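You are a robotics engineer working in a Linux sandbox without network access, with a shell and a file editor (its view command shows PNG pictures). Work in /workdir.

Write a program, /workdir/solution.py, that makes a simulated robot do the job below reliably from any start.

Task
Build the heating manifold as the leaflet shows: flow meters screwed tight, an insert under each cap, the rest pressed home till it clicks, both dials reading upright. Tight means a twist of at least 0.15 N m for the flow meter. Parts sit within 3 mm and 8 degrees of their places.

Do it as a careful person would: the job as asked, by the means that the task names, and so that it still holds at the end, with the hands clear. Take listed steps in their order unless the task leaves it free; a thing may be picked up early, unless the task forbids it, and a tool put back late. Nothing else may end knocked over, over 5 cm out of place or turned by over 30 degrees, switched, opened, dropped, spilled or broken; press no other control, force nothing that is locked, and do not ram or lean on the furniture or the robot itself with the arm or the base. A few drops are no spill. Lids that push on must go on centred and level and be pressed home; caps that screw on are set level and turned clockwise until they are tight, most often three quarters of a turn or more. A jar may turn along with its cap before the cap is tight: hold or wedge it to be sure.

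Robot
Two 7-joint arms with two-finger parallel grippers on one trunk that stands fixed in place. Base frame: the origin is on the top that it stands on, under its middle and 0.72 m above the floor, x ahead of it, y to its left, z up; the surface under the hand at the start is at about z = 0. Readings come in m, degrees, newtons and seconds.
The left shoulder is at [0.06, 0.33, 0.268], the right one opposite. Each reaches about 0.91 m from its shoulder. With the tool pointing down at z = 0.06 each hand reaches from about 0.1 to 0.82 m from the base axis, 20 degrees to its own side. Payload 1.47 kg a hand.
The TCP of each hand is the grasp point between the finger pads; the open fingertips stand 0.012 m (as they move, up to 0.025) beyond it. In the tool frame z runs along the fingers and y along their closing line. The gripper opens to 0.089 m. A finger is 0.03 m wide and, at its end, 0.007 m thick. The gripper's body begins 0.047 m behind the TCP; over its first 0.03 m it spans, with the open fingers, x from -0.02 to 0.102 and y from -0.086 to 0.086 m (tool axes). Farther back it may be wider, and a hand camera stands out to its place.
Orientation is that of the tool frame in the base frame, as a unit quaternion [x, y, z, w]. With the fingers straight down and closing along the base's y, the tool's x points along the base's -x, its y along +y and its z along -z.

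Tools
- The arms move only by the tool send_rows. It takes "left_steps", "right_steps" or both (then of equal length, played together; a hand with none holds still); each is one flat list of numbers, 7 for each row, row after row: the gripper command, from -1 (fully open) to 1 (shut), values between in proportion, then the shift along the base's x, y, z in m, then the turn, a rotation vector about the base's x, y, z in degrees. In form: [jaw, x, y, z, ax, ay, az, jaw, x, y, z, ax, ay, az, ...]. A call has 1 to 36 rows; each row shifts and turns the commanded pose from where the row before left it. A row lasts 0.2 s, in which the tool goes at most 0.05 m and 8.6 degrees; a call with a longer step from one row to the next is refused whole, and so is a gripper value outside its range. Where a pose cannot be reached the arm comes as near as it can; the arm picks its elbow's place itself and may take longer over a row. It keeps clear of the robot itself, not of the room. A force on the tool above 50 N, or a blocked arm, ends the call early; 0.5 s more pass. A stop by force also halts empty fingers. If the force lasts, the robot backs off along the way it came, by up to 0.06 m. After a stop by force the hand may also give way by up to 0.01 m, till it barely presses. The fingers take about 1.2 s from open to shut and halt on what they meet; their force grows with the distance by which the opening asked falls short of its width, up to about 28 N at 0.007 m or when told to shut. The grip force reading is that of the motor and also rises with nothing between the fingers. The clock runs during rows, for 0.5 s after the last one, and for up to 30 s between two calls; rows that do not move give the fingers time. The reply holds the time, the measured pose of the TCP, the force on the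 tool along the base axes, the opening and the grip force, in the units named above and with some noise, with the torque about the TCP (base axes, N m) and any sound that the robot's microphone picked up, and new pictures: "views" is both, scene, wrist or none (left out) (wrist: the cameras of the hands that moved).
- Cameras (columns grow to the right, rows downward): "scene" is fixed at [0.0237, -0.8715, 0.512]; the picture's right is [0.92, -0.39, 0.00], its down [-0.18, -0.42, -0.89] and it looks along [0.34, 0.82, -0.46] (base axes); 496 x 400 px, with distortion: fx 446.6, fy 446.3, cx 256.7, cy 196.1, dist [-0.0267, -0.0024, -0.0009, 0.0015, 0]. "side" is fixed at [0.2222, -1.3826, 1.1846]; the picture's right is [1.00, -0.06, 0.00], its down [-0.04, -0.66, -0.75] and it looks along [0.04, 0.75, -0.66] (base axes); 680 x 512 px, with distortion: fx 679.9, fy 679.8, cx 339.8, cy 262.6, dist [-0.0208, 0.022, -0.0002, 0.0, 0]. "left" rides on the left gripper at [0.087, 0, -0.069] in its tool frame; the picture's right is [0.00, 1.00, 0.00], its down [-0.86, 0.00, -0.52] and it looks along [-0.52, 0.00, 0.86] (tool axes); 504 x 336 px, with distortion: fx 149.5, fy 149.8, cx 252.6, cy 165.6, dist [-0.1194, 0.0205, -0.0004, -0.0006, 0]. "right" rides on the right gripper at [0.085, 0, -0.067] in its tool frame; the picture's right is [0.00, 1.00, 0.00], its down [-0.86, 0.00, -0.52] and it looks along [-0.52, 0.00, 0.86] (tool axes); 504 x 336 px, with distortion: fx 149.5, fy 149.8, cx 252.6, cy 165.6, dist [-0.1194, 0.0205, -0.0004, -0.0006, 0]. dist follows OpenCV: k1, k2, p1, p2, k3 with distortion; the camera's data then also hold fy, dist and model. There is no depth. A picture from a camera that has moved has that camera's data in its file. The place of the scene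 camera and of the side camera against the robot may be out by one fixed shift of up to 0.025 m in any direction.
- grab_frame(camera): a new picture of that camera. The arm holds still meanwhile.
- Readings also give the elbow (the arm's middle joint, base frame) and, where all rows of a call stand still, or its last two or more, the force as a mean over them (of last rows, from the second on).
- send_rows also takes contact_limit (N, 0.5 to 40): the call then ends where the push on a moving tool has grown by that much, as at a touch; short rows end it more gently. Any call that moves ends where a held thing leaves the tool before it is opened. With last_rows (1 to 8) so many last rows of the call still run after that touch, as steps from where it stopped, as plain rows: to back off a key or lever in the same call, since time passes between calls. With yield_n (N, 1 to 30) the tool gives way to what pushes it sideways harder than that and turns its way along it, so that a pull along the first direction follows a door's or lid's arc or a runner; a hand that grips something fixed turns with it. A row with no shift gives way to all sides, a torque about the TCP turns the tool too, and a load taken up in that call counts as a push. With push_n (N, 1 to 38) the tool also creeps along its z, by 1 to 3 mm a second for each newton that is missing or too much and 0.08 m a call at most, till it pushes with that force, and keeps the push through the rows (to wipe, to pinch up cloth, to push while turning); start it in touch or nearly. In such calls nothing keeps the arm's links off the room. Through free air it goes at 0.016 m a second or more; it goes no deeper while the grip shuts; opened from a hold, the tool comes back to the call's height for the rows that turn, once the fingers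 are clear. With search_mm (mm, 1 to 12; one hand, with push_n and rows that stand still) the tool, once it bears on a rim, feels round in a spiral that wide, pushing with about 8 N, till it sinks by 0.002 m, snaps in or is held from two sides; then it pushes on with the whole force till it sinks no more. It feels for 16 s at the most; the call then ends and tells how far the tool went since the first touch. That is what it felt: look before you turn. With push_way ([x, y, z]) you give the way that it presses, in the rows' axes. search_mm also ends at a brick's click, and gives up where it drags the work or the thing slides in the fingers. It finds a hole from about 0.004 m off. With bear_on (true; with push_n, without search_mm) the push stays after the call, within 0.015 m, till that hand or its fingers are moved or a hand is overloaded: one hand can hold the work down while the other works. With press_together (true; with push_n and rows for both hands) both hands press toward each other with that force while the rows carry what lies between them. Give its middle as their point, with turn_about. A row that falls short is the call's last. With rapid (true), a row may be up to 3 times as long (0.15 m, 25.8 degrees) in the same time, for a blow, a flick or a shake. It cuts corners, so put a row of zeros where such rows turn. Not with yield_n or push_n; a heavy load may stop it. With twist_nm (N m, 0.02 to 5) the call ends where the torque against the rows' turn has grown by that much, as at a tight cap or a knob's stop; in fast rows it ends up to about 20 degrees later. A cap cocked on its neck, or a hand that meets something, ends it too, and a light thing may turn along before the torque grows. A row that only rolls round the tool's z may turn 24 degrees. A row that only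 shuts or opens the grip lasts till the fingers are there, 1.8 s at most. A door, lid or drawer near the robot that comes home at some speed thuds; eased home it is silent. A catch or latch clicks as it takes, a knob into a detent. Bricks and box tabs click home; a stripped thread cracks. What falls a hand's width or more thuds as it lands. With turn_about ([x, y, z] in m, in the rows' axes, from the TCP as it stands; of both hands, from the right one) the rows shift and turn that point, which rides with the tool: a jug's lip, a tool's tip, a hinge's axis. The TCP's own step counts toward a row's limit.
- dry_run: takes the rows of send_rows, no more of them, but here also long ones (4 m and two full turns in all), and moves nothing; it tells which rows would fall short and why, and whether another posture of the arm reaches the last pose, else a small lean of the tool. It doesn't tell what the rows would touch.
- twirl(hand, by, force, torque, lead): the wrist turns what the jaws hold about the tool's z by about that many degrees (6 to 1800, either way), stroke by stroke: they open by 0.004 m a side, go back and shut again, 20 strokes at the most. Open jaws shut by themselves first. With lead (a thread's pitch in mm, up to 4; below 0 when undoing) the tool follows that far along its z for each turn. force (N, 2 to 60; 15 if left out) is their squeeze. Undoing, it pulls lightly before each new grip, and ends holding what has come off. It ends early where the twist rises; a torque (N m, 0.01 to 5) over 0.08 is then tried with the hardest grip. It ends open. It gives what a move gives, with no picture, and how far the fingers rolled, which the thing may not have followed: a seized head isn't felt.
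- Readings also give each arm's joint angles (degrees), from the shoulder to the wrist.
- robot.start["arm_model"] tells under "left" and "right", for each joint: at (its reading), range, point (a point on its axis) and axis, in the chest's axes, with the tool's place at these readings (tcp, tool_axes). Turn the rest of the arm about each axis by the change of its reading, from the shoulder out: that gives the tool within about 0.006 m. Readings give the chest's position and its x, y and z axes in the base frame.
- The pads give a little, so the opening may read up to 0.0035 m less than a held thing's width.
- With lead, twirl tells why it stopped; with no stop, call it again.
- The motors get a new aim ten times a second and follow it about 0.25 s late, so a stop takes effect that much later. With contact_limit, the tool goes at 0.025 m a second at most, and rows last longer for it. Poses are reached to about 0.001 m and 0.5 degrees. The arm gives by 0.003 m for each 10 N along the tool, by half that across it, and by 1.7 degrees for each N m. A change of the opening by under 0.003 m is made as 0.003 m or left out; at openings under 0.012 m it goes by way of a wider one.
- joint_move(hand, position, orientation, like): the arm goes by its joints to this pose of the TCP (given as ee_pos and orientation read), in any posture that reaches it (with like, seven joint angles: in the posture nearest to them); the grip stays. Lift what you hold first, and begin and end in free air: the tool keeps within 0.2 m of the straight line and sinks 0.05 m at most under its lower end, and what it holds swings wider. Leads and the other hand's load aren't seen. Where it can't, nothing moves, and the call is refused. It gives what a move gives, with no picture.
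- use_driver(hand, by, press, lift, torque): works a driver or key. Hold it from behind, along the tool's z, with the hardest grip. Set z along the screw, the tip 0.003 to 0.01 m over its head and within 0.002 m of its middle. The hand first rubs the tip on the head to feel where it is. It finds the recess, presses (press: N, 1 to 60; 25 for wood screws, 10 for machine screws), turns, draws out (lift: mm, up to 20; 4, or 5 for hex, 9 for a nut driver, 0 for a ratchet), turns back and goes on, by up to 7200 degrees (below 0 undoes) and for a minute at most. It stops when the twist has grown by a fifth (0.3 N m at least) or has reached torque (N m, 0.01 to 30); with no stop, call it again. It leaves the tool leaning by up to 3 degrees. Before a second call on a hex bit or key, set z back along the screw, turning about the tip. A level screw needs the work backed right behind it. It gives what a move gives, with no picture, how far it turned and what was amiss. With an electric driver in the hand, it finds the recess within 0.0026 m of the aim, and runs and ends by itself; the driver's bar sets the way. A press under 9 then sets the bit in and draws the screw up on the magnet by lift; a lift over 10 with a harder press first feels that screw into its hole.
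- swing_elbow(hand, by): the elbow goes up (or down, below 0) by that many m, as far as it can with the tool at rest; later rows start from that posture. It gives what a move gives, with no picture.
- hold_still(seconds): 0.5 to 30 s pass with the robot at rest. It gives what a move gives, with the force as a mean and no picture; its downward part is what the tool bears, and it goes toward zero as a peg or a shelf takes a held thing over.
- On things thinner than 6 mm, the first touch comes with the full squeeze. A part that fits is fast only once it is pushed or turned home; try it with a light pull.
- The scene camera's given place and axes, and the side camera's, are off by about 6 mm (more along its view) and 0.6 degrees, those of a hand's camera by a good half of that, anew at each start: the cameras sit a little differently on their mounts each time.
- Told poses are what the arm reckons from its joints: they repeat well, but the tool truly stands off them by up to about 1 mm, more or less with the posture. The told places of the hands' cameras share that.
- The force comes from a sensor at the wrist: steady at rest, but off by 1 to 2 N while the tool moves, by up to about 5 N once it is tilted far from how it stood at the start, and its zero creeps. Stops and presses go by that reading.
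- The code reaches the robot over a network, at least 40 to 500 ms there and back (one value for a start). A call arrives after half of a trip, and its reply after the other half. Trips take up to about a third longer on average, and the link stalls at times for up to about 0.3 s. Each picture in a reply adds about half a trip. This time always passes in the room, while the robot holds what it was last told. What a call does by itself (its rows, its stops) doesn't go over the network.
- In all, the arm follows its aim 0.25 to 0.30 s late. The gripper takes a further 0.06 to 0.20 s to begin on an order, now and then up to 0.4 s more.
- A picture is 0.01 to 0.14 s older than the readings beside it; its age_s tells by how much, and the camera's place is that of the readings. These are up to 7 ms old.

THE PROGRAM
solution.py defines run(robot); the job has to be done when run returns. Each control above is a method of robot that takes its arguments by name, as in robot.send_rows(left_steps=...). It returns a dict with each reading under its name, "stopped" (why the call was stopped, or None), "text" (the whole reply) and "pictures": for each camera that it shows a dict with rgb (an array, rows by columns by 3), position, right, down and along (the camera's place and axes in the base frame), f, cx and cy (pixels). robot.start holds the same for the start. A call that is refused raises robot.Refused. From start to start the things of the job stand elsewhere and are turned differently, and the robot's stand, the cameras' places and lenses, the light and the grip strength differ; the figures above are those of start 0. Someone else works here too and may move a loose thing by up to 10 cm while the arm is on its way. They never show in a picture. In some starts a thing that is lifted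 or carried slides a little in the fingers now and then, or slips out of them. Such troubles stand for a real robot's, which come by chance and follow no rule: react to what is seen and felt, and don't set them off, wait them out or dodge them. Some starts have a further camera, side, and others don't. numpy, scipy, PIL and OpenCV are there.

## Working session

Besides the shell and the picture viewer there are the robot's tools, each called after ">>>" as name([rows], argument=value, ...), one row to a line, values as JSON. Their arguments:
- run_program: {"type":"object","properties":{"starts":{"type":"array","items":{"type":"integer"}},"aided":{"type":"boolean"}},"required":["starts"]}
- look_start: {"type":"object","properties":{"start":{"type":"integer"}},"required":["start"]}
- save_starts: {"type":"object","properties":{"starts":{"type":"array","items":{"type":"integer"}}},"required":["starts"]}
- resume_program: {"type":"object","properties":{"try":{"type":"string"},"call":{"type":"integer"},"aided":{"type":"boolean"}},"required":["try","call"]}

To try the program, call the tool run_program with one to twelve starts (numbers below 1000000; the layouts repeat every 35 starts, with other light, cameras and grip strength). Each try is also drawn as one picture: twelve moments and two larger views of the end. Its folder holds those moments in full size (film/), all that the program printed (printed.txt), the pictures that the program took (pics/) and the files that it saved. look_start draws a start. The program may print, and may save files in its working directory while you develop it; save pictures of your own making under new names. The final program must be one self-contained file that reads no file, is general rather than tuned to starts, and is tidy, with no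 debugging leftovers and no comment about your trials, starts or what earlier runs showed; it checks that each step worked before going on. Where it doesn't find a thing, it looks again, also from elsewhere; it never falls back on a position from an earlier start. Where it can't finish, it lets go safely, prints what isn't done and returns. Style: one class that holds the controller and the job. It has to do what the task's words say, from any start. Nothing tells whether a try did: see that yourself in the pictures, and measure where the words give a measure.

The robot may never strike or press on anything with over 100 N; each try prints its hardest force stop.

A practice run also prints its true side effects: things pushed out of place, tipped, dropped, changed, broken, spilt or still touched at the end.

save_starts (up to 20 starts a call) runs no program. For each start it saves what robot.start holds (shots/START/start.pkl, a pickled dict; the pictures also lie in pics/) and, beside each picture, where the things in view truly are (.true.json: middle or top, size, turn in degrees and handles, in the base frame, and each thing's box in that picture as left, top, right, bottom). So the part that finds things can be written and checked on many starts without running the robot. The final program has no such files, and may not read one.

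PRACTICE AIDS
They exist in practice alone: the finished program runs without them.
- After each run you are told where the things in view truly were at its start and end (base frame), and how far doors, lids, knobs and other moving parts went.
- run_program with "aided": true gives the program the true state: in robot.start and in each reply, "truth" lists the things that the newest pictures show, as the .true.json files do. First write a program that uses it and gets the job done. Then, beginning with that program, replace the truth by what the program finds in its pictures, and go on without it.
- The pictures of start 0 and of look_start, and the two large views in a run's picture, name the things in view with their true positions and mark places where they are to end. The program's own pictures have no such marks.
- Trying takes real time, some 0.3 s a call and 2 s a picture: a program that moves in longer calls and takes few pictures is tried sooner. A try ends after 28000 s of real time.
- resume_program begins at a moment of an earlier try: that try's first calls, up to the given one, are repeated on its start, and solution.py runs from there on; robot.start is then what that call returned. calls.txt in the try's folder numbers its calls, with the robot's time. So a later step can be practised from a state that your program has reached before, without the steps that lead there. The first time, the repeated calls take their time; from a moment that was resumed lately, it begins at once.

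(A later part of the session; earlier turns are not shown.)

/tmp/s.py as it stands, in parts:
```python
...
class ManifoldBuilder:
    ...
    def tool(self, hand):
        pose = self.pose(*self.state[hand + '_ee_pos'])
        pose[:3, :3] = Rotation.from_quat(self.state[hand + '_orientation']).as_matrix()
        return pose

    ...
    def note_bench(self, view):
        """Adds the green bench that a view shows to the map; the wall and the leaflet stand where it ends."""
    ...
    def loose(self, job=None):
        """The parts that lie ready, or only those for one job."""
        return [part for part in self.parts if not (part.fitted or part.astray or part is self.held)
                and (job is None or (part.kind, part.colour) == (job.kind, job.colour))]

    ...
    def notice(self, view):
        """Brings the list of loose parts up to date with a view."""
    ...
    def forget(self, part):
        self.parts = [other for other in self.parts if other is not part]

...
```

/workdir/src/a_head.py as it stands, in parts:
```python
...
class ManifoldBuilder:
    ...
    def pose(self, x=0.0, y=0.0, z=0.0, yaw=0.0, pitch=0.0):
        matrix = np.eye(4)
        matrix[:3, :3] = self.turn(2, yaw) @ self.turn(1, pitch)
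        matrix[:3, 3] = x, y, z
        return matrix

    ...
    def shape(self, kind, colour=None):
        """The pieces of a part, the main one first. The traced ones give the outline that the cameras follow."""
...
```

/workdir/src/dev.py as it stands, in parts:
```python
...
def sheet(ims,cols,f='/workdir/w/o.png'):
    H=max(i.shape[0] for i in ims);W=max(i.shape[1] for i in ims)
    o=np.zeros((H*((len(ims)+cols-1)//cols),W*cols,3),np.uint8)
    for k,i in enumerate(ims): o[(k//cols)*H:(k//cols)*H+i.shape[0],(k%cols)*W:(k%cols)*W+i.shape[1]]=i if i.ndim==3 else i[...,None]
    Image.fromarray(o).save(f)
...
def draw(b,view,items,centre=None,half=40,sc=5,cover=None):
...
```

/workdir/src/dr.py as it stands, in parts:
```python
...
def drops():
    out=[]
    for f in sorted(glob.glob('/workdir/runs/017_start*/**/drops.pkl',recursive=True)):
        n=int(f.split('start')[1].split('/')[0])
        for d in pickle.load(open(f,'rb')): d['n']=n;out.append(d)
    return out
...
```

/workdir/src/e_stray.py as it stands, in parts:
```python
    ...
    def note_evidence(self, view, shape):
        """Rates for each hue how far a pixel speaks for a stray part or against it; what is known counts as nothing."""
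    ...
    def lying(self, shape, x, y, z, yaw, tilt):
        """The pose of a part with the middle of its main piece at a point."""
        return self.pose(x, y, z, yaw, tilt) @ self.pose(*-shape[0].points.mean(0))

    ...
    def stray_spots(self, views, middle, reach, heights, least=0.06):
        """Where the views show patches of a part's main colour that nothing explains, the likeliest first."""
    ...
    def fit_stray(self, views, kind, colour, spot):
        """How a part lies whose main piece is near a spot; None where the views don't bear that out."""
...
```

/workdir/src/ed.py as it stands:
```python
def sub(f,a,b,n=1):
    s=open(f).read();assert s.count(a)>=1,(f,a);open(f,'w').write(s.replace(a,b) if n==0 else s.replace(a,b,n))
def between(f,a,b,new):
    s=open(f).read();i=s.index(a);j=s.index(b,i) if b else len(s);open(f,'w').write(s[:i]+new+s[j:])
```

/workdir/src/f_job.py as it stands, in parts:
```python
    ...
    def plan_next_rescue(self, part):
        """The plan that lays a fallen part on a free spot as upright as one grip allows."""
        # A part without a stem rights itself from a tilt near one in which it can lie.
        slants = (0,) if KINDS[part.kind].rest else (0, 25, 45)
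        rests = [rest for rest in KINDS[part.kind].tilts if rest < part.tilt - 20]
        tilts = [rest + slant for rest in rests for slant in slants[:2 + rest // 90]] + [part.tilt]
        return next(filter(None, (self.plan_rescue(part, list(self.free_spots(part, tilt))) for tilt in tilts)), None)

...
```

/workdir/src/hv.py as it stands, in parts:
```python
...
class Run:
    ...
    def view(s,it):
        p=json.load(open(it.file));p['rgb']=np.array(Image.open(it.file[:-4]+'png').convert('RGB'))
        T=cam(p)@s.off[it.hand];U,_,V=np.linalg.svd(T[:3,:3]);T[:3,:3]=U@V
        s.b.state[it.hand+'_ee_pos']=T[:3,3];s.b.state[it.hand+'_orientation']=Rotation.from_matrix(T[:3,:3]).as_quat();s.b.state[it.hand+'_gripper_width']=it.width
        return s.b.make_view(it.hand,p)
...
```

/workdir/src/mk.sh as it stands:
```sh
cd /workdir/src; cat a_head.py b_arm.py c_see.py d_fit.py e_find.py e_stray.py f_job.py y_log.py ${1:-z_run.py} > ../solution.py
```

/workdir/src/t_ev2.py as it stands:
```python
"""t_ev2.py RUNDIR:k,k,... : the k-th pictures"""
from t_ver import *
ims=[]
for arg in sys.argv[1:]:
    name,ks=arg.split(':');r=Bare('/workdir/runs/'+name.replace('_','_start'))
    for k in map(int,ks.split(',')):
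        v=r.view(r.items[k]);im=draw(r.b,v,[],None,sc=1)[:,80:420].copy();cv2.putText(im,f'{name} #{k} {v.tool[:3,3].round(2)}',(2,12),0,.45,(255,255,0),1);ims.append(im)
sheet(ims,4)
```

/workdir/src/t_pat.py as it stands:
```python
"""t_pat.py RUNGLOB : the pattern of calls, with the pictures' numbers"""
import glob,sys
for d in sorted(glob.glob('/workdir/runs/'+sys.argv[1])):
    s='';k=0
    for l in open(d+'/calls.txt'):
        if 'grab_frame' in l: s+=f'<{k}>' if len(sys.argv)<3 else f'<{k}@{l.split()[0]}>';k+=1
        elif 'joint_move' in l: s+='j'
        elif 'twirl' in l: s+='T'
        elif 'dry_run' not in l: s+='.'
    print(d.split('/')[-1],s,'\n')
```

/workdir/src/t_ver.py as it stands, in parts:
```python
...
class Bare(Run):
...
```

```bash
cd /workdir/src; sed -n 1,130p c_see.py | grep -v '#D$' | sed -n '1,47p;92,128p'; cat z_drop.py; cat dr.py; cat dev.py | head -60; tail -5 log.txt
```

```text
    # ---------------------------------------------------------------- cameras

    def make_view(self, hand, picture):
        """A hand camera's picture, balanced on the gripper's grey body, with its camera's data."""
        rgb = picture['rgb'].astype(np.float32)
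        grey = np.median(rgb[-30:-5, 190:320].reshape(-1, 3), axis=0)
        gain = grey.mean() / grey
        rgb = np.minimum(rgb * gain, 255 * gain.min())
        view = Record(hand=hand, rgb=cv2.GaussianBlur(rgb, (0, 0), 0.6), tool=self.tool(hand), width=self.opening(hand),
                      position=np.array(picture['position'], float),
                      axes=np.array([picture[key] for key in ('right', 'down', 'along')], float),
                      focal=np.array([picture['f'], picture.get('fy', picture['f'])]),
                      centre=np.array([picture['cx'], picture['cy']]), dist=np.array(picture['dist'], float))
        view.free = self.finger_mask(view)
        return view

    def take_view(self, hand):
        reply = self.robot.grab_frame(camera=hand)
        return self.make_view(hand, reply['pictures'][hand])

    def camera(self, view):
        """The true place and axes of a view's camera."""
        error = self.mount[view.hand]
        return view.position + error[:3] @ view.axes, cv2.Rodrigues(error[3:])[0] @ view.axes

    def project(self, view, points):
        origin, axes = self.camera(view)
        seen = (np.asarray(points) - origin) @ axes.T
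        depth = np.maximum(seen[..., 2], 0.2 * np.linalg.norm(seen, axis=-1))
        x, y = seen[..., 0] / depth, seen[..., 1] / depth
        k1, k2, p1, p2, k3 = view.dist
        r2 = x * x + y * y
        gain = 1 + r2 * (k1 + r2 * (k2 + r2 * k3))
        bent = [x * gain + 2 * p1 * x * y + p2 * (r2 + 2 * x * x), y * gain + p1 * (r2 + 2 * y * y) + 2 * p2 * x * y]
        return np.stack(bent, -1) * view.focal + view.centre

    def sample(self, view, image, points):
        """An image's values where these points of the room show in it; zero outside."""
        at = self.project(view, points).astype(np.float32)
        return cv2.remap(image, at[..., 0], at[..., 1], cv2.INTER_LINEAR)

    @staticmethod
    def plane(xs, ys, z):
        return np.stack(np.meshgrid(xs, ys, [z], indexing='ij'), -1)[:, :, 0]

    @staticmethod
    def bench_mask(view):
    def viewpoints(self, hand, spot, height):
        """Poses and postures from which a hand's camera looks down on a spot, the handiest first."""
        room, tool = self.room(hand), self.carried_balls(hand)
        found = []
        for yaw in range(0, 360, 30):
            point = spot[:2] + 0.02 * self.turn(2, yaw)[:2, 0]
            point = np.clip(point, (0.18, -1), (0.45, self.left_edge - 0.11))
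            for side, nearest, farthest in ((-MIRROR[hand], 0.22, 2), (MIRROR[hand], 0.28, 0.62)):
                base = SHOULDER[:2] * (1, side)
                reach = np.linalg.norm(point - base)
                point = base + (point - base) * np.clip(reach, nearest, farthest) / reach
            pose = self.pose(*point, height, yaw, 180)
            joints, cost = self.postures(hand, pose)
            if not len(joints):
                continue
            joints = joints[cost.argmin()]
            behind = (spot[:2] - point) @ pose[:2, 0]
            off = np.linalg.norm(spot[:2] - point) + 2 * max(-0.04 - behind, 0)
            if self.clearance(hand, joints, room, tool)[0] > 0.025:
                effort = cost.min() + 0.1 * np.linalg.norm(joints - self.joints(hand))
                found.append(Record(pose=pose, joints=joints, yaw=yaw, cost=effort + 400 * off))
        return sorted(found, key=lambda option: option.cost)

    def look_at(self, hand, spot, height=0.2, unlike=()):
        """A view of a spot from above, turned away from the given earlier views."""
        self.take_over(hand)
        options = self.viewpoints(hand, np.asarray(spot), height)
        for option in options:
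            apart = [abs((option.yaw - self.yaw(view.tool) + 180) % 360 - 180) for view in unlike]
            option.cost += 2 * max(90 - min(apart, default=90), 0)
        for option in sorted(options, key=lambda option: option.cost)[:4]:
            if self.travel(hand, option.joints, option.pose):
                return self.take_view(hand)
        return None


def run(robot):
    import pickle,copy
    b=ManifoldBuilder(robot);b.survey();rng=np.random.default_rng(int(abs(robot.start['pictures']['left']['rgb'].sum())%100000));data=[];known=[]
    for job in b.jobs: job.seat=b.manifold@job.seat
    def fallen(kind):
        for t in b.truth or []:
            c=np.array(t['centre'])
            if kind in t['name'] and all(np.linalg.norm(c[:2]-p.pose[:2,3])>0.008 for p in b.parts if p.kind==kind) and all(np.linalg.norm(c-k)>0.01 for k in known): return t
    for i in (17,16,15,14,13,12,11,10,9,8,7,6,5,3,2,1):
        job=b.jobs[i];b.search(job)
        if not b.fetch(job): job.done=True;continue
        job.done=True;hand,part=b.active,b.held;T=b.tool(hand)
        for _ in range(8):
            P=T.copy();P[:2,3]+=rng.uniform(0.15,0.9)*(job.seat[:2,3]-T[:2,3]);P[2,3]=rng.uniform(0.12,0.24)
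            P[:3,:3]=Rotation.from_rotvec(rng.normal(0,5,3),degrees=True).as_matrix()@P[:3,:3]
            q=b.posture_near(hand,P,b.joints(hand))
            if q is not None and b.clearance(hand,q,b.room(hand),b.carried_balls(hand))[0]>0.02 and b.travel(hand,q,P): break
        b.set_jaws(hand,part.grip.width+0.006);b.call('hold_still',seconds=6);b.held=None;b.forget(part);b.set_jaws(hand,FULL_OPENING)
        views=[];t=None;here=b.tool(hand)[:3,3]*(1,1,0)
        for dy in (0,-0.25,0.25):
            v=b.look_at('left' if here[1]+dy>0.1 else 'right',here+(0,dy,0),0.3)
            if v: t=fallen(job.kind);views.append(v)
            if t: break
        b.log('DROP',job.kind,job.colour,here,t and (t['centre'],t['tilt'],t['yaw']))
        if not t: continue
        c=np.array(t['centre']);known.append(c);hand='left' if c[1]>0.35 or (c[1]>-0.25 and b.active=='left') else 'right'
        views=views[-1:]
        for h in (0.2,0.125,0.11):
            v=b.look_at(hand,c*(1,1,0),h+max(c[2]-0.02,0),views[1:])
            if v: views.append(v)
        for v in views: v.rgb=v.rgb.astype(np.float16)
        data.append(dict(kind=job.kind,colour=job.colour,truth=t,views=views,manifold=b.manifold,mount=b.mount,leaflet=b.leaflet,left_edge=b.left_edge,blocks=list(b.blocks),bench=b.bench.copy(),
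                         parts=[Record(kind=p.kind,colour=p.colour,shape=p.shape,pose=p.pose,fitted=p.fitted) for p in b.parts]))
        b.parts.append(Record(kind='x',colour=None,shape=[b.disc(None,0.03,0,0.022)],pose=b.pose(*c),fitted=True,failures=[]))
        pickle.dump(data,open('drops.pkl','wb'))
from dev import *
def drops():
    out=[]
    for f in sorted(glob.glob('/workdir/runs/017_start*/**/drops.pkl',recursive=True)):
        n=int(f.split('start')[1].split('/')[0])
        for d in pickle.load(open(f,'rb')): d['n']=n;out.append(d)
    return out
def builder(d):
    b=ManifoldBuilder(Fake(d['n']%35));b.log=lambda *a:None;b.debug=lambda *a:None
    for k in ('manifold','mount','leaflet','left_edge','blocks'): setattr(b,k,d[k])
    b.active='left';b.bench=d['bench'].copy()
    b.parts=[Record(**{**vars(p),'shape':b.shape(p.kind,p.colour)},failures=[],astray=False,tilt=0,distance=0.2) for p in d['parts'] if p.kind!='x']
    views=[Record(**{**vars(v),'rgb':v.rgb.astype(np.float32)}) for v in d['views']]
    return b,views
if __name__=='__main__':
    for i,d in enumerate(drops()):
        t=d['truth'];c=np.array(t['centre'])-d['manifold'][:3,3]
        print(i,d['n'],d['kind'],d['colour'],c.round(3),t['tilt'],t['yaw'],len(d['views']))
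import sys;sys.path.insert(0,'/workdir')
import pickle,glob,json,time
from solution import *
from fake import *
from PIL import Image
from scipy.optimize import least_squares
np.set_printoptions(precision=4,suppress=True,linewidth=170)
def sheet(ims,cols,f='/workdir/w/o.png'):
    H=max(i.shape[0] for i in ims);W=max(i.shape[1] for i in ims)
    o=np.zeros((H*((len(ims)+cols-1)//cols),W*cols,3),np.uint8)
    for k,i in enumerate(ims): o[(k//cols)*H:(k//cols)*H+i.shape[0],(k%cols)*W:(k%cols)*W+i.shape[1]]=i if i.ndim==3 else i[...,None]
    Image.fromarray(o).save(f)
def survey(n):
    d=pickle.load(open(glob.glob(f'/workdir/runs/012_start{n}/**/survey.pkl',recursive=True)[0],'rb'))
    for t,v in d['views']: v.rgb=v.rgb.astype(np.float32)
    b=ManifoldBuilder(Fake(n%35));b.manifold=d['manifold']
    for t,v in d['views']: v.free=b.finger_mask(v)
    return b,d
SURVEYS=[10,27,23,26,28,16,33,3]

TRUTH=pickle.load(open('/workdir/w/truth.pkl','rb'))
def draw(b,view,items,centre=None,half=40,sc=5,cover=None):
    if centre is None: u0,v0,w,h=0,0,504,250
    else:
        c=b.project(view,np.array(centre));u0,v0,w,h=int(c[0])-half,int(c[1])-half,2*half,2*half
    g=min(2.2,130/np.median(view.rgb[:200,:,1]))
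    im=cv2.warpAffine(np.clip(view.rgb*g,0,255).astype(np.uint8),np.float32([[sc,0,-u0*sc],[0,sc,-v0*sc]]),(int(w*sc),int(h*sc)),flags=cv2.INTER_CUBIC)
    for shape,pose in items:
        for _,_,uv,_ in b.outline(view,shape,pose,cover):
            for u in uv: cv2.circle(im,(int(round((u[0]-u0)*sc)),int(round((u[1]-v0)*sc))),1 if sc>3 else 0,(0,255,255),-1)
    return im
0.0 marks 6.0 1.69 0.71
0.0 marks 6.0 1.81 0.72
0.0 marks 6.0 1.96 0.67
0.0 calibrated 0.8 [ 0.3227 -0.0924] 0.09 {'right': array([ 0.0016, -0.0051,  0.0006, -0.0003, -0.0094,  0.0072]), 'left': array([-0.0004,  0.0011, -0.0004,  0.0031, -0.0021, -0.0008])}
0.0 calibrated 0.8 [ 0.3227 -0.0924] 0.09 {'right': array([ 0.0016, -0.0051,  0.0006, -0.0003, -0.0094,  0.0072]), 'left': array([-0.0004,  0.0011, -0.0004,  0.0031, -0.0021, -0.0008])}
```

```bash
cd /workdir/src; sed -n 66,230p b_arm.py | grep -v '#D$' | sed -n '1,26p;74,165p'; cat t_106.py; cat t_res.py
```

```text
            centres = local @ frames[index][:, :3, :3].transpose(0, 2, 1) + frames[index][:, None, :3, 3]
            balls.append(np.concatenate([centres, np.full(centres.shape[:2] + (1,), radius)], 2))
        return np.concatenate(balls, 1)

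    @staticmethod
    def fingertip(width):
        """How far the fingertips stand beyond the TCP at an opening."""
        return 0.0255 - 0.013 * (width / FULL_OPENING) ** 3

    def tool_balls(self, width):
        """Balls that cover the fingers, the gripper, its camera and what it holds, in the tool's frame."""
        tip = self.fingertip(width)
        profile = [(0, 0), (0.0075, 0), (0.0075, 0.009), (0, 0.018), (0.0115, 0.018), (0.0115, 0.029), (0.017, 0.04),
                   (0.027, 0.052), (0.037, 0.064)]
        balls = [(x, side * (width / 2 + out), tip - back, 0.0005 + 0.05 * back)
                 for x in np.linspace(-FINGER_HALF, FINGER_HALF, 7) for side in (-1, 1) for out, back in profile]
        return np.array(balls + [(0, side * (width / 2 + 0.036), tip - 0.074, 0.012) for side in (-1, 1)] + BODY)

    def moved_balls(self, pose, balls):
        return np.c_[self.apply(pose, balls[:, :3]), balls[:, 3]]

    def part_balls(self, part, pose):
        points = np.concatenate([piece.points[::max(1, len(piece.points) // 16)] for piece in part.shape])
        return np.c_[self.apply(pose, points), np.zeros(len(points))]

    # ---------------------------------------------------------------- the room's model
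        things = self.column_gaps(np.r_[room.columns, BASES] if bases else room.columns, balls[:, :3])
        ox, oy, oz, size = room.balls.T
        other_arm = (np.sqrt((x - ox) ** 2 + (y - oy) ** 2 + (z - oz) ** 2) - size).min(1, keepdims=True) - 0.015
        return np.c_[things, z, self.left_edge - y - 0.3 * radius, self.leaflet_gaps(balls[:, :3]), other_arm] - radius

    def carried_balls(self, hand):
        balls = self.tool_balls(self.opening(hand))
        if self.held is not None and hand == self.active:
            balls = np.r_[balls, self.part_balls(self.held, self.held.hold)]
        return balls

    def clearance(self, hand, joints, room, tool):
        """The least gap between the room and an arm, for each row of joint angles."""
        poses = self.frames(hand, joints)[-1]
        arm = self.arm_balls(hand, joints)
        gripper = np.array([self.moved_balls(pose, tool) for pose in poses])
        return np.min([self.gaps(room, balls, bases).reshape(len(poses), -1).min(1)
                       for balls, bases in ((arm[:, :12], False), (arm[:, 12:], True), (gripper, True))], axis=0)

    # ---------------------------------------------------------------- moving

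    @staticmethod
    def other(hand):
        return 'left' if hand == 'right' else 'right'

    def joints(self, hand):
        return np.array(self.state[hand + '_joint angles'], float)

    def opening(self, hand):
        return self.state[hand + '_gripper_width']

    def force(self, hand):
        return np.array(self.state[hand + '_wrist_force'], float)

    def tool(self, hand):
        pose = self.pose(*self.state[hand + '_ee_pos'])
        pose[:3, :3] = Rotation.from_quat(self.state[hand + '_orientation']).as_matrix()
        return pose

    def call(self, control, **arguments):
        """Runs one of the robot's controls and keeps its readings."""
        reply = getattr(self.robot, control)(**arguments)
        self.state.update(reply)
        self.clicked |= any(sound in str(reply.get('heard')) for sound in ('snap', 'click'))
        return reply

    def rows(self, hand, steps, **options):
        flat = [float(value) for step in steps for value in (self.jaw[hand], *step)]
        return self.call('send_rows', **{hand + '_steps': flat}, **options)

    def set_jaws(self, hand, width):
        jaw = float(np.clip(1 - 2 * width / FULL_OPENING, -1, 1))
        if jaw != self.jaw[hand]:
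            self.jaw[hand] = jaw
            self.rows(hand, np.zeros((1, 6)))

    def glide(self, hand, poses, step=0.025, exact=False, **options):
        """Takes the tool in straight lines through poses near by, and tells whether it got to the last one."""
        steps, now = [], self.tool(hand)
        for pose in poses:
            shift, twist = self.difference(now, pose)
            count = int(np.ceil(max(np.linalg.norm(shift) / step, np.linalg.norm(twist) / 4, 1)))
            steps += [np.r_[shift, twist] / count] * count
            now = pose
        for first in range(0, len(steps), 36):
            if self.rows(hand, steps[first:first + 36], **options)['stopped']:
                return False
        if exact and not self.alike(self.tool(hand), now, 0.0008, 0.8):
            return self.glide(hand, [now], step, **options)
        return self.alike(self.tool(hand), now, 0.003, 2)

    def bear(self, hand, force, idle):
        """Steps the tool so that it presses straight down with this force; idle is the reading with no touch."""
        axes = self.tool(hand)[:3, :3]
        step = -axes @ (GIVE * ((force * UP - self.force(hand) + idle) @ axes))
        self.rows(hand, [np.r_[step / 2, 0, 0, 0]] * 2 + [np.zeros(6)] * 2)

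    def way_is_free(self, hand, first, last, room, tool, margin):
        """Whether the joints can run evenly from one posture to another."""
        path = np.linspace(first, last, int(np.clip(np.abs(last - first).max() / 3, 8, 40)))
        points = self.frames(hand, path)[-1][:, :3, 3]
        stray = np.linalg.norm(points - np.linspace(points[0], points[-1], len(points)), axis=1)
        if stray.max() > 0.18 or points[:, 2].min() < min(points[0, 2], points[-1, 2]) - 0.04:
            return False
        gaps = self.clearance(hand, path, room, tool)
        away = np.minimum(np.linalg.norm(points - points[0], axis=1), np.linalg.norm(points - points[-1], axis=1))
        needed = np.minimum(min(gaps[0], gaps[-1], 0.01) - 0.002 + 8 * margin * away, margin)
        return bool(np.all(gaps > needed) and gaps.min() > min(gaps[0] - 0.002, 0))

    def waypoints(self, hand, start, goal):
        """Postures that a way may lead through: raised ones, ones with the elbow opened, and the last ones visited."""
from t_ver import *
r=Bare('/workdir/runs/032_start106');b=r.b;b.log=lambda *w:None;b.active='left'
V=[r.view(it) for it in r.items[:20]]
for v in V[:10]: b.notice(v)
b.notice(V[14]);print([(p.kind[:5],p.pose[:2,3].round(3).tolist()) for p in b.parts if p.kind=='flow meter'])
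me=min((p for p in b.parts if p.kind=='flow meter'),key=lambda p:np.linalg.norm(p.pose[:2,3]-(0.438,0.275)));b.forget(me)
b.log=lambda *w:print(*w)
sh=b.shape('flow meter','red')
for v in V[16:20]: b.note_evidence(v,sh)
spots=list(b.stray_spots([V[16]],V[16].tool[:3,3],0.25,[0.02],0.18));print(spots)
for m in b.stray_spots(V[16:19],spots[0],0.06,np.arange(0.01,0.11,0.008)):
    print(m,b.on_block(m,0.01));print(b.fit_stray(V[16:19],'flow meter','red',m) is not None,b.info[2]);break
print('true pose',b.likeness(V[16:19],sh,me.pose))
ims=[]
for v in V[16:19]:
    c=b.project(v,me.pose[:3,3]+0.03*UP).astype(int);w=np.s_[max(c[1]-35,0):c[1]+35,c[0]-35:c[0]+35]
    for im in (v.rgb,np.dstack([127+127*v.evidence[1]]*3),np.dstack([127+127*v.evidence[4]]*3),np.dstack([50*b.paint(v,[(p,me.pose) for p in sh])]*3)):
        ims.append(cv2.resize(np.clip(im[w],0,255).astype(np.uint8),None,fx=3,fy=3))
sheet(ims,4)
from t_scene import *
S=pickle.load(open('/workdir/w/strays.pkl','rb'))
def setup(s):
    r,b=scene(s['n']%35);b.leaflet,b.left_edge=s['leaflet'],s['left_edge']
    for job in b.jobs: job.seat=b.manifold@job.seat
    same=[k for k,j in enumerate(b.jobs) if (j.kind,j.colour)==(s['kind'],s['colour'])];k=same[s['i']%len(same)]
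    for j in b.jobs[:k+1]:
        p=b.loose(j)[0];p.fitted=True;p.pose=j.seat
    b.forget(p);b.active='left'
    part=Record(kind=s['kind'],colour=s['colour'],shape=b.shape(s['kind'],s['colour']),pose=s['pose'],tilt=s['tilt'],fitted=False,astray=True,failures=[])
    b.parts.append(part);return b,part,b.jobs[k]
if __name__=='__main__':
  idx=[int(a) for a in sys.argv[1:]]
  for s in S:
    if idx and s['i'] not in idx: continue
    b,part,job=setup(s);t0=time.time();out=[]
    for step in range(5):
        if part.tilt==0 and (p:=b.plan_pick(job,[part])): out.append(f'OK({p.cost:.0f})');break
        plan=b.plan_next_rescue(part)
        if plan is None: out.append('NONE');break
        o=min(b.place_options(plan.hand,plan.job,part,plan.hold,plan.grip),key=lambda o:o.cost+0.05*np.linalg.norm(o.joints-plan.joints))
        y,l,of,dp=plan.style;out.append(f'{plan.hand[0]}{y}/{l}/{of*1000:.0f}/{dp*1000:.0f}>{plan.job.tilt:.0f}({plan.cost:.0f})')
        P=o.pose@plan.hold;tilt=min(KINDS[part.kind].tilts,key=lambda t:abs(t-plan.job.tilt+1))
        part.tilt=tilt;part.pose=b.lying(part.shape,*b.apply(P,part.shape[0].points.mean(0))[:2],b.lying_height(part.shape,tilt),b.yaw(P),tilt)
    print(s['i'],s['kind'][:5],round(s['tilt']),((s['pose']-b.manifold)[:2,3]*1000).round().astype(int),' '.join(out),f'{time.time()-t0:.0f}s',flush=True)
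```

```bash
cd /workdir/src; nproc; cat t_scene.py | head -30; cat fake.py | head -40; sh mk.sh; cat > t_127.py <<'EOF'
from t_ver import *
r=Bare('/workdir/runs/034_start127');b=r.b;b.log=lambda *w:None;b.active='left'
V=[r.view(it) for it in r.items[:37]]
for v in V[:8]: b.note_bench(v)
for v in V[:9]: b.notice(v)
for job in b.jobs: job.seat=b.manifold@job.seat
for j in b.jobs[:4]:
    p=b.loose(j)[0];p.fitted=True;p.pose=j.seat
b.forget(min(b.loose(b.jobs[4]),key=lambda p:p.pose[1,3]))
if __name__=='__main__':
    b.log=lambda *w:print(*w)
    sh=b.shape('valve insert')
    for v in V[26:37]: b.note_evidence(v,sh)
    for k in range(26,37): print(k,[(s.round(3),round(b.best,2)) for s in b.stray_spots([V[k]],V[k].tool[:3,3],0.25,[0.02],0.06)])
    for ks in ((26,27,28),(26,30),(26,30,32)):
        vs=[V[k] for k in ks]
        for m in b.stray_spots(vs,np.array([0.28,-0.05,0]),0.06,np.arange(0.01,0.11,0.008)):
            print(ks,m,b.best);part=b.fit_stray(vs,'valve insert',None,m);break
    part.failures=[];b.parts.append(part);t0=time.time();plan=b.plan_next_rescue(part);print(plan and (plan.hand,plan.pose,plan.cost,plan.job.tilt),time.time()-t0)
EOF
timeout 550 python t_127.py
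```

```text
2
from hv import *
man=pickle.load(open('/workdir/w/man.pkl','rb'))
BLUE=pickle.load(open('/workdir/src/blue.pkl','rb'))
def scene(n,run=None):
    r=Fake(n);b=ManifoldBuilder(r);b.log=lambda *a:None;b.debug=lambda *a:None
    for h in MIRROR:b.note_bench(b.make_view(h,r.start['pictures'][h]))
    if run:
        R=Run(run);b.mount=R.b.mount
        for it in R.items[:12]: b.note_bench(R.view(it))
    yc=min((-.1925,-.0925,-.0425,.0075,.1075,.2075,.3075),key=lambda y:abs(y-man[n][1]));b.manifold=b.pose(0.3232,yc)
    def add(k,c,P): b.parts.append(Record(kind=k,colour=c,shape=b.shape(k,c),pose=P,fitted=False,astray=False,tilt=0,failures=[]))
    for t in TRUTH[n]:
        k=t['name'].replace('blue valve ','').replace('red ','');P=b.pose(*t['centre'][:2],KINDS[k].rest,t['yaw']+90)
        add(k,{'cap':'blue','valve insert':None,'air vent':None}.get(k,'red'),P)
        if k=='thermometer': add(k,'blue',P@b.pose(0,-0.072));c=b.apply(P,(0.031,-0.036,0));b.blocks.append((*c[:2],t['yaw']+90,0.055,0.06,0,0.024))
    add('handle','blue',b.pose(*BLUE[n][:2],0,BLUE[n][2]))
    c=np.mean([t['centre'][:2] for t in TRUTH[n] if t['name'] in('flow meter','valve insert')],0);b.blocks.append((*c,TRUTH[n][0]['yaw']+90,0.055,0.108,0,0.024))
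    return r,b
def plan_view(b,centre,half=0.16,sc=1100):
    xs=np.arange(half,-half,-1/sc);P=b.plane(centre[0]+xs,centre[1]+xs,0).reshape(-1,3)
    im=np.full((len(P),3),(60,130,90),np.uint8)
    def paint(cols,c):
        if len(cols): im[b.column_gaps(np.array(cols),P).min(1)<1e-9]=c
    im[b.leaflet_gaps(P+0.05*UP)<1e-9]=(200,200,200);im[b.leaflet_gaps(P)<0]=(255,255,255)
    paint(b.blocks,(190,150,90));paint(b.columns(b.steel_shape(),b.manifold),(130,130,140));paint(b.columns(b.brass_shape(),b.manifold),(220,190,40));paint(BASES,(0,0,0))
    for p in b.parts: paint(b.columns(p.shape,p.pose),{'red':(230,30,30),'blue':(40,60,230),None:(240,220,140)}[p.colour])
    return im.reshape(len(xs),len(xs),3).copy()
if __name__=='__main__':
    ims=[]
    for n in map(int,sys.argv[1:]):
"""Kinematic stand-in for the robot, to test the planner offline."""
import pickle, numpy as np, time
from scipy.spatial.transform import Rotation
class Refused(Exception): pass
class Fake:
    Refused=Refused
    def __init__(s,n):
        s.start=pickle.load(open(f'/workdir/shots/{n}/start.pkl','rb'));s.st=dict(s.start);s.log=[];s.st['stopped']=None
    def joint_move(s,hand,position,orientation,like):
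        s.log.append((hand[0],np.round(like).astype(int).tolist()))
        s.st.update({hand+'_ee_pos':position,hand+'_orientation':orientation,hand+'_joint angles':like});return dict(s.st)
    def send_rows(s,**k): return dict(s.st)
    def grab_frame(s,camera): return {'pictures':{camera:s.start['pictures'][camera]}}Traceback (most recent call last):
  File "/workdir/src/t_127.py", line 8, in <module>
    p=b.loose(j)[0];p.fitted=True;p.pose=j.seat
      ~~~~~~~~~~^^^
IndexError: list index out of range
```

```bash
cd /workdir/src; python - <<'EOF'
from ed import sub
s=open('t_127.py').read()
s=s.replace("""    p=b.loose(j)[0];p.fitted=True;p.pose=j.seat
b.forget(min(b.loose(b.jobs[4]),key=lambda p:p.pose[1,3]))""","""    for p in b.loose(j): b.forget(p)
    b.parts.append(Record(kind=j.kind,colour=j.colour,shape=b.shape(j.kind,j.colour),pose=j.seat,fitted=True,astray=False,tilt=0,failures=[]))""")
open('t_127.py','w').write(s)
EOF
timeout 550 python t_127.py; sed -n 128,170p e_find.py | grep -v '#D$'
```

```text
26 [(array([ 0.286, -0.063,  0.02 ]), np.float64(0.39))]
27 []
28 []
29 [(array([ 0.287, -0.066,  0.02 ]), np.float64(0.13))]
30 [(array([ 0.287, -0.064,  0.02 ]), np.float64(0.38))]
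31 []
32 [(array([ 0.289, -0.055,  0.02 ]), np.float64(0.29))]
33 []
34 [(array([ 0.291, -0.068,  0.02 ]), np.float64(0.25))]
35 []
36 [(array([0.259, 0.463, 0.02 ]), np.float64(0.06))]
(26, 27, 28) [ 0.284 -0.064  0.01 ] 0.3969097157342532
stray valve insert [ 0.2783 -0.0599  0.0118] [136.6538 126.    ] 142 [ 0.2788 -0.0592  0.0109] [131.3764 125.8588] 146 0.302766190770048
(26, 30) [ 0.284 -0.062  0.01 ] 0.8239657749539693
stray valve insert [ 0.2764 -0.0565  0.0117] [125.3612  78.    ] 253 [ 0.2765 -0.0565  0.0122] [125.3612  78.    ] 253 0.6286604030227698
(26, 30, 32) [ 0.282 -0.06   0.01 ] 1.1404479974746606
stray valve insert [ 0.2766 -0.0565  0.0117] [123.6447  78.    ] 380 [ 0.2767 -0.0565  0.013 ] [124.3386  77.293 ] 387 0.5179368028997323
None 6.112480401992798
            if all(np.linalg.norm(part.pose[:2, 3] - other.pose[:2, 3]) > 0.022 for other in parts):
                parts.append(part)
        return parts

    def loose(self, job=None):
        """The parts that lie ready, or only those for one job."""
        return [part for part in self.parts if not (part.fitted or part.astray or part is self.held)
                and (job is None or (part.kind, part.colour) == (job.kind, job.colour))]

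    def shown(self, view, part, cover):
        """The share of a part that nothing hides from a view."""
        return self.in_sight(view, self.part_balls(part, part.pose)[:, :3], cover).mean()

    def notice(self, view):
        """Brings the list of loose parts up to date with a view."""
        self.note_bench(view)
        found, cover = self.find_parts(view), self.cover()
        for stray in (part for part in self.parts if part.astray):
            found = [new for new in found if np.linalg.norm(new.pose[:2, 3] - stray.pose[:2, 3]) > 0.04]
        for part in self.loose():
            match = next((new for new in found if np.linalg.norm(new.pose[:2, 3] - part.pose[:2, 3]) < 0.015), None)
            if match:
                found = [new for new in found if new is not match]
                moved = np.linalg.norm(match.pose[:2, 3] - part.pose[:2, 3]) > 0.006
                if moved or match.distance < max(part.distance, 0.24):
                    vars(part).update(vars(match), failures=part.failures)
            elif np.linalg.norm(part.pose[:3, 3] - view.position) < 0.3 and self.shown(view, part, cover) > 0.9:
                self.forget(part)
        self.parts += found

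    def forget(self, part):
        self.parts = [other for other in self.parts if other is not part]
```

```bash
cd /workdir/src; timeout 300 python - <<'EOF'
from dr import *
D=drops();print(len(D))
for i,d in enumerate(D):
    t=d['truth'];c=np.array(t['centre'])-d['manifold'][:3,3]
    if abs(abs(c[0])-0.065)<0.04 and -0.2<c[1]<0.26 and c[2]<0.03: print(i,d['n'],d['kind'],(c*1000).round(),t['tilt'],t['yaw'])
EOF
cat > t_127b.py <<'EOF'
from t_127 import *
sh=b.shape('valve insert');ims=[]
P=b.lying(sh,0.2765,-0.0565,0.0117,125,78)
W=[r.view(r.items[k]) for k in (26,30,32,34)]
late=[(k,r.view(r.items[k])) for k in range(165,210)]
late=sorted(late,key=lambda kv:np.linalg.norm(kv[1].position-(0.38,-0.05,0.2)))[:4];print([k for k,_ in late])
for v in W+[v for _,v in late]: ims.append(draw(b,v,[(sh,P)],(0.2765,-0.0565,0.0117),half=30,sc=5))
sheet(ims,4)
EOF
timeout 300 python t_127b.py
```

```text
52
9 45 flow meter [28. 78. 14.] 90 -135.0
13 52 thermometer [ -42. -154.   17.] 180 -98.0
14 52 air vent [ 105. -177.   15.] 90 -39.0
15 52 air vent [  97. -168.   14.] 90 -49.0
25 54 handle [-30. 252.   8.] 90 -137.0
34 54 valve insert [-41. 133.  11.] 78 82.0
35 54 valve insert [-83. 225.  15.] 126 -68.0
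46 59 valve insert [-43. 167.  11.] 78 -120.0
[189, 175, 186, 195]
```

View /workdir/w/o.png

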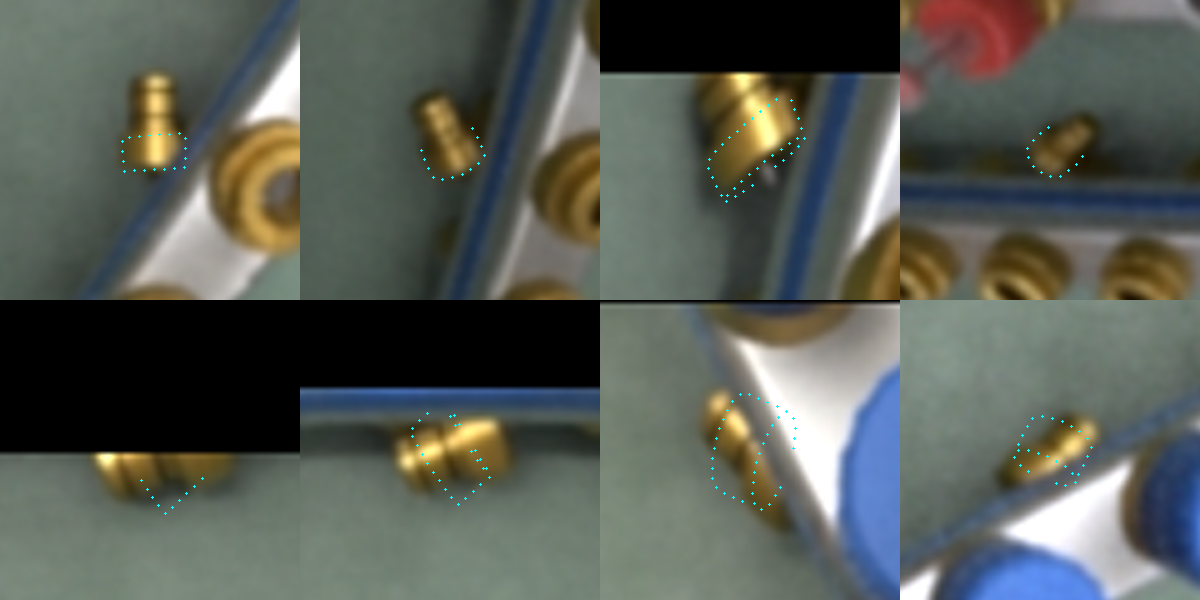

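```bash
cd /workdir/src; cat > t_127c.py <<'EOF'
from t_127 import *
sh=b.shape('valve insert');ims=[]
P=b.lying(sh,0.2765,-0.0565,0.0117,125,78)
for k in (123,124,125,126,127,128,129,130):
    v=r.view(r.items[k]);im=draw(b,v,[(sh,P)],(0.2765,-0.0565,0.0117),half=45,sc=3);cv2.putText(im,f'#{k} {v.tool[:3,3].round(2)}',(2,12),0,.45,(255,255,0),1);ims.append(im)
sheet(ims,4)
EOF
timeout 300 python t_127c.py; python t_pat.py 034_start127 n | grep -o '<2[3-8]@[0-9]*>[j.]*\|<12[3-9]@[0-9]*>[j.]*' | tr -d '\n'; ls /workdir/runs/034_start127
```

```text
<23@108>.........<24@124>.<25@126>..jj<26@131>j<27@133>j<28@135>j<123@407>j<124@409>jj<125@412>j<126@414>j.jj....j<127@424>j<128@426>j<129@428>jcalls.txt
film
film.png
pics
printed.txt
solution.py
```

View /workdir/w/o.png

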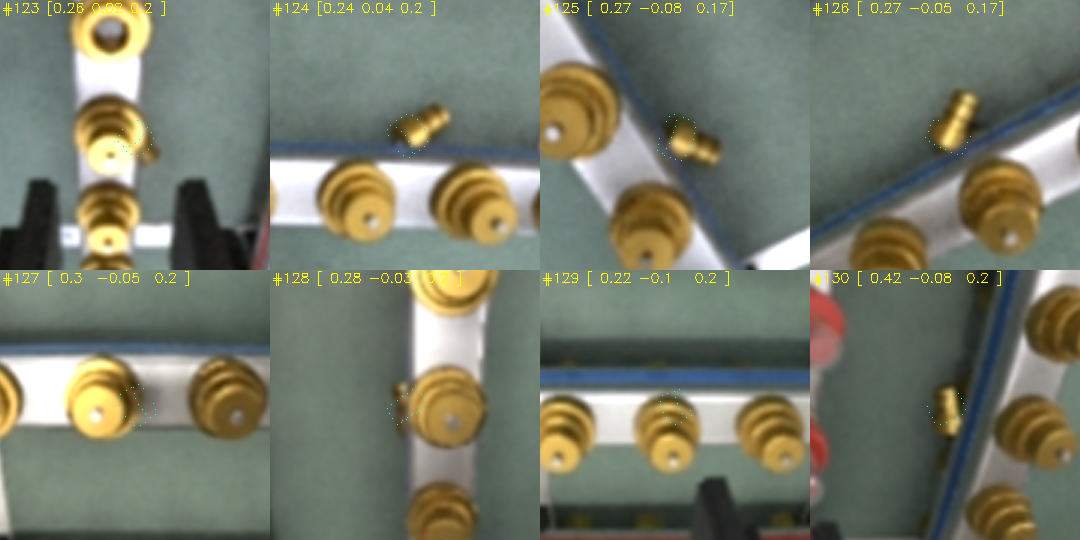

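```bash
cd /workdir/src; cat > t_127d.py <<'EOF'
from t_127 import *
for j in b.jobs[4:7]:
    b.parts.append(Record(kind=j.kind,colour=j.colour,shape=b.shape(j.kind,j.colour),pose=j.seat,fitted=True,astray=False,tilt=0,failures=[]))
for p in b.loose(b.jobs[4]): b.forget(p)
sh=b.shape('valve insert');vs=[r.view(r.items[k]) for k in (124,125,126)]
for v in vs: b.note_evidence(v,sh)
b.log=lambda *w:print(*w)
for m in b.stray_spots(vs,np.array([0.28,-0.05,0]),0.06,np.arange(0.01,0.11,0.008)):
    part=b.fit_stray(vs,'valve insert',None,m);break
part.failures=[];b.parts.append(part);t0=time.time();plan=b.plan_next_rescue(part)
print(plan and (plan.hand,plan.pose,plan.cost,plan.job.tilt,plan.style,plan.width),time.time()-t0)
print(b.manifold)
EOF
timeout 300 python t_127d.py; timeout 250 python t_ev2.py 034_129:32,33,36,39 034_132:37,38,40,33 034_124:59,60,79,80 034_130:48 034_131:41,42 034_127:11
```

```text
stray valve insert [ 0.2827 -0.0697  0.0117] [285  78] 323 [ 0.282  -0.067   0.0039] [271.7696 142.8566] 351 0.4314356148101579
('left', array([[-1.    ,  0.    ,  0.    ,  0.3007],
       [ 0.    ,  1.    ,  0.    , -0.0633],
       [-0.    , -0.    , -1.    ,  0.033 ],
       [ 0.    ,  0.    ,  0.    ,  1.    ]]), np.float64(81.59553893235817), np.float64(78.0), (75, 0, 0.018, 0.004), np.float64(0.04600959545874971)) 3.238670587539673
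[[ 1.     -0.0005  0.      0.3232]
 [ 0.0005  1.      0.     -0.0425]
 [ 0.      0.      1.      0.    ]
 [ 0.      0.      0.      1.    ]]
```

View /workdir/w/o.png

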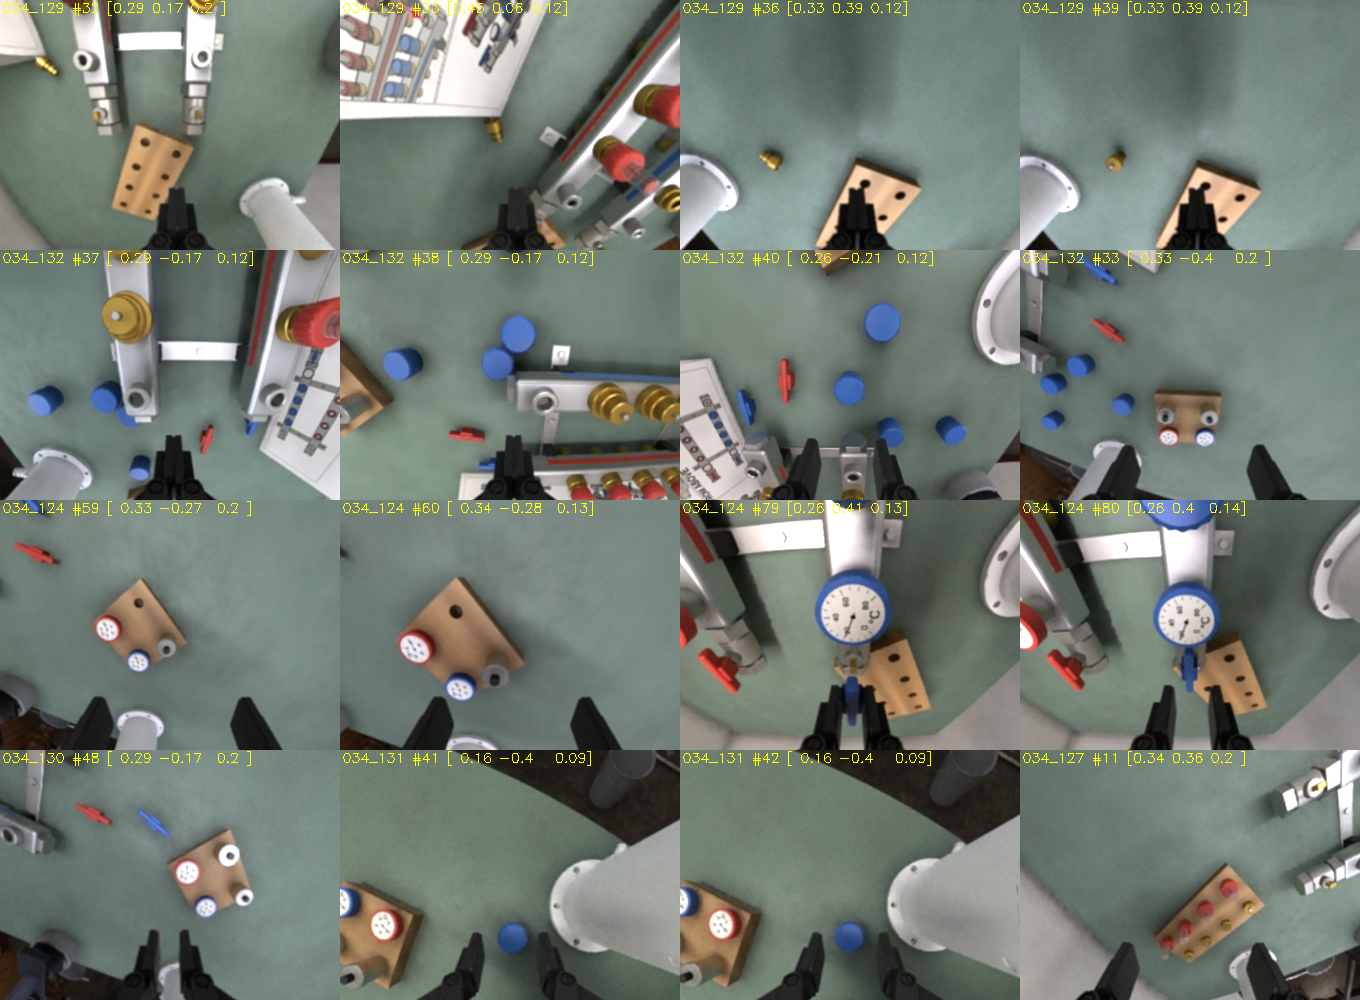

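```bash
cd /workdir/src; mkdir -p ../bak/v21 && cp a_head.py b_arm.py c_see.py d_fit.py e_find.py e_stray.py f_job.py ../bak/v21/; cat ed.py; sed -n '/def park/,$p' b_arm.py; sed -n '/def rescue_grasps/,/def plan_next_rescue/p' f_job.py | grep -n '#D'; grep -n "look_at(\|view_of(" *.py | grep -v '^t_\|^z_'; (timeout 560 python t_res.py > ../w/res_old.txt; cat ../w/res_old.txt)
```

```text
def sub(f,a,b,n=1):
    s=open(f).read();assert s.count(a)>=1,(f,a);open(f,'w').write(s.replace(a,b) if n==0 else s.replace(a,b,n))
def between(f,a,b,new):
    s=open(f).read();i=s.index(a);j=s.index(b,i) if b else len(s);open(f,'w').write(s[:i]+new+s[j:])
    def park(self, hand):
        """Takes an arm to its parking place, rising a little where it finds no way; tells whether it got there."""
        for _ in range(4):
            if np.abs(self.joints(hand) - PARKED).max() < 25 or self.travel(hand, PARKED):
                return True
            self.glide(hand, [self.shifted(self.tool(hand), 0.04 * UP)], contact_limit=6)
        return False

    def take_over(self, hand):
        """Parks the other arm, so that this one has the bench to itself."""
        if not self.park(self.other(hand)):
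            raise RuntimeError(f'the {self.other(hand)} arm found no way to its parking place')
        self.active = hand

22:                    grasps[-1].style = (yaw, lean, offset, depth)  #D
c_see.py:117:    def look_at(self, hand, spot, height=0.2, unlike=()):
e_stray.py:144:                close += filter(None, [self.view_of(spot, height, close)])
e_stray.py:157:            view = self.view_of(place, 0.2, views[-1:])
f_job.py:199:                own += filter(None, [self.look_at(hand, self.apply(self.manifold, (0, y, 0)), height, own[-2:])])
f_job.py:218:            view = self.look_at('left' if y > 0 else 'right', (0.3, y, 0), 0.33)
f_job.py:229:            view = self.view_of(self.apply(self.manifold, (x, side * y, 0)), height)
f_job.py:233:    def view_of(self, spot, height, unlike=()):
f_job.py:239:        views = (self.look_at(hand, spot, height, unlike) for hand in sorted(MIRROR, key=awkward))
0 handl 90 [133 -28] NONE 4s
1 therm 180 [   0 -196] r180/-45/9/1>90(194) r180/-45/5/8>-0(64) OK(58) 3s
2 air v 90 [  68 -402] r0/45/-9/8>-0(99) OK(51) 2s
3 air v 90 [  -3 -276] r0/60/-18/8>-0(216) OK(53) 2s
6 valve 78 [-289  126] r180/-45/9/4>-0(100) OK(64) 2s
7 valve 78 [  4 -13] l210/0/0/8>78(5) l180/-15/0/4>-0(110) OK(49) 3s
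8 valve 78 [-208   12] r15/-15/0/4>78(41) r180/-45/9/4>-0(95) OK(62) 4s
9 flow  90 [  5 101] r45/0/-5/8>90(49) r0/60/-9/8>-0(107) OK(52) 3s
10 flow  65 [ 14 282] l0/30/-5/8>-0(20) OK(31) 1s
11 flow  90 [ 42 167] NONE 7s
12 handl 180 [123 -81] l270/0/-14/1>180(119) r180/0/-18/1>115(245) l0/45/-14/4>25(105) OK(59) 3s
13 therm 180 [ -42 -154] NONE 4s
14 air v 90 [ 123 -156] l120/0/0/8>90(-7) l0/45/-9/8>-0(93) OK(28) 2s
15 air v 90 [ 120 -149] l120/0/9/8>90(75) l0/45/-9/8>-0(93) OK(28) 3s
16 cap 180 [-179 -169] r180/-30/0/1>90(154) l0/45/0/1>-0(115) OK(62) 3s
17 cap 0 [ -73 -207] OK(32) 0s
18 cap 90 [-155 -166] r180/0/0/8>25(117) OK(32) 1s
19 valve 78 [ 37 243] NONE 6s
20 valve 78 [ -8 310] l0/45/-9/4>-0(119) OK(69) 3s
21 valve 78 [ 27 142] r180/-15/0/1>-0(138) OK(52) 2s
22 flow  0 [ 67 230] OK(27) 0s
23 flow  90 [-170  329] l0/-15/0/4>90(164) l180/-30/9/1>-0(204) OK(138) 2s
24 flow  90 [ 11 309] l210/-15/9/8>90(220) l0/45/-9/4>-0(159) OK(139) 2s
25 handl 90 [-20 244] l45/0/-9/4>90(87) l0/60/-14/1>-0(229) OK(56) 2s
26 therm 54 [36 37] r180/-15/-5/8>-0(78) OK(38) 2s
27 air v 90 [  56 -223] l105/0/0/8>90(6) r0/45/-9/8>-0(95) OK(31) 2s
28 air v 90 [   8 -209] l90/0/0/8>90(-7) r0/45/-9/8>-0(95) OK(30) 2s
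29 cap 180 [-179  -57] l180/-45/5/4>90(115) l180/-45/0/1>-0(95) OK(35) 2s
31 cap 90 [-149 -143] l180/-15/0/8>25(29) OK(60) 2s
32 cap 180 [  -5 -192] l0/60/-18/1>90(204) r180/-30/0/4>-0(123) OK(33) 2s
33 valve 78 [-202  314] l270/15/-14/8>78(105) l180/-45/9/4>-0(92) OK(51) 5s
34 valve 78 [-57 133] l180/0/-18/1>-0(235) OK(55) 2s
36 flow  90 [ -8 161] l255/0/0/8>90(12) l0/45/-9/4>-0(107) OK(28) 2s
37 flow  90 [-33 521] l0/0/0/8>90(-42) l0/60/-9/8>-0(100) OK(28) 2s
38 flow  90 [-35 214] l180/0/0/8>90(-38) l180/-30/5/4>-0(107) OK(27) 2s
39 handl 0 [  48 -270] OK(92) 0s
40 therm 0 [ 16 -59] OK(33) 0s
41 air v 90 [  96 -234] r0/45/-9/8>-0(99) OK(53) 2s
42 air v 90 [ 305 -523] r180/-15/-5/4>-0(174) OK(51) 2s
43 cap 90 [11 37] l105/0/0/8>90(-2) r180/-45/0/4>-0(115) OK(57) 3s
44 cap 0 [-276   12] OK(113) 4s
45 cap 180 [-188 -433] r180/-30/0/1>90(153) r180/-30/0/1>-0(165) OK(58) 2s
46 valve 78 [-53 156] r315/0/18/8>78(76) r0/45/-9/4>-0(105) OK(71) 5s
47 valve 0 [ 27 442] OK(76) 2s
48 valve 0 [ -5 302] OK(46) 1s
49 flow  90 [117 407] l180/-15/-14/1>-0(227) OK(134) 1s
50 flow  90 [150 362] l0/45/-9/4>-0(123) OK(135) 1s
51 flow  90 [ 69 324] l0/45/-5/4>-0(125) OK(134) 1s
```

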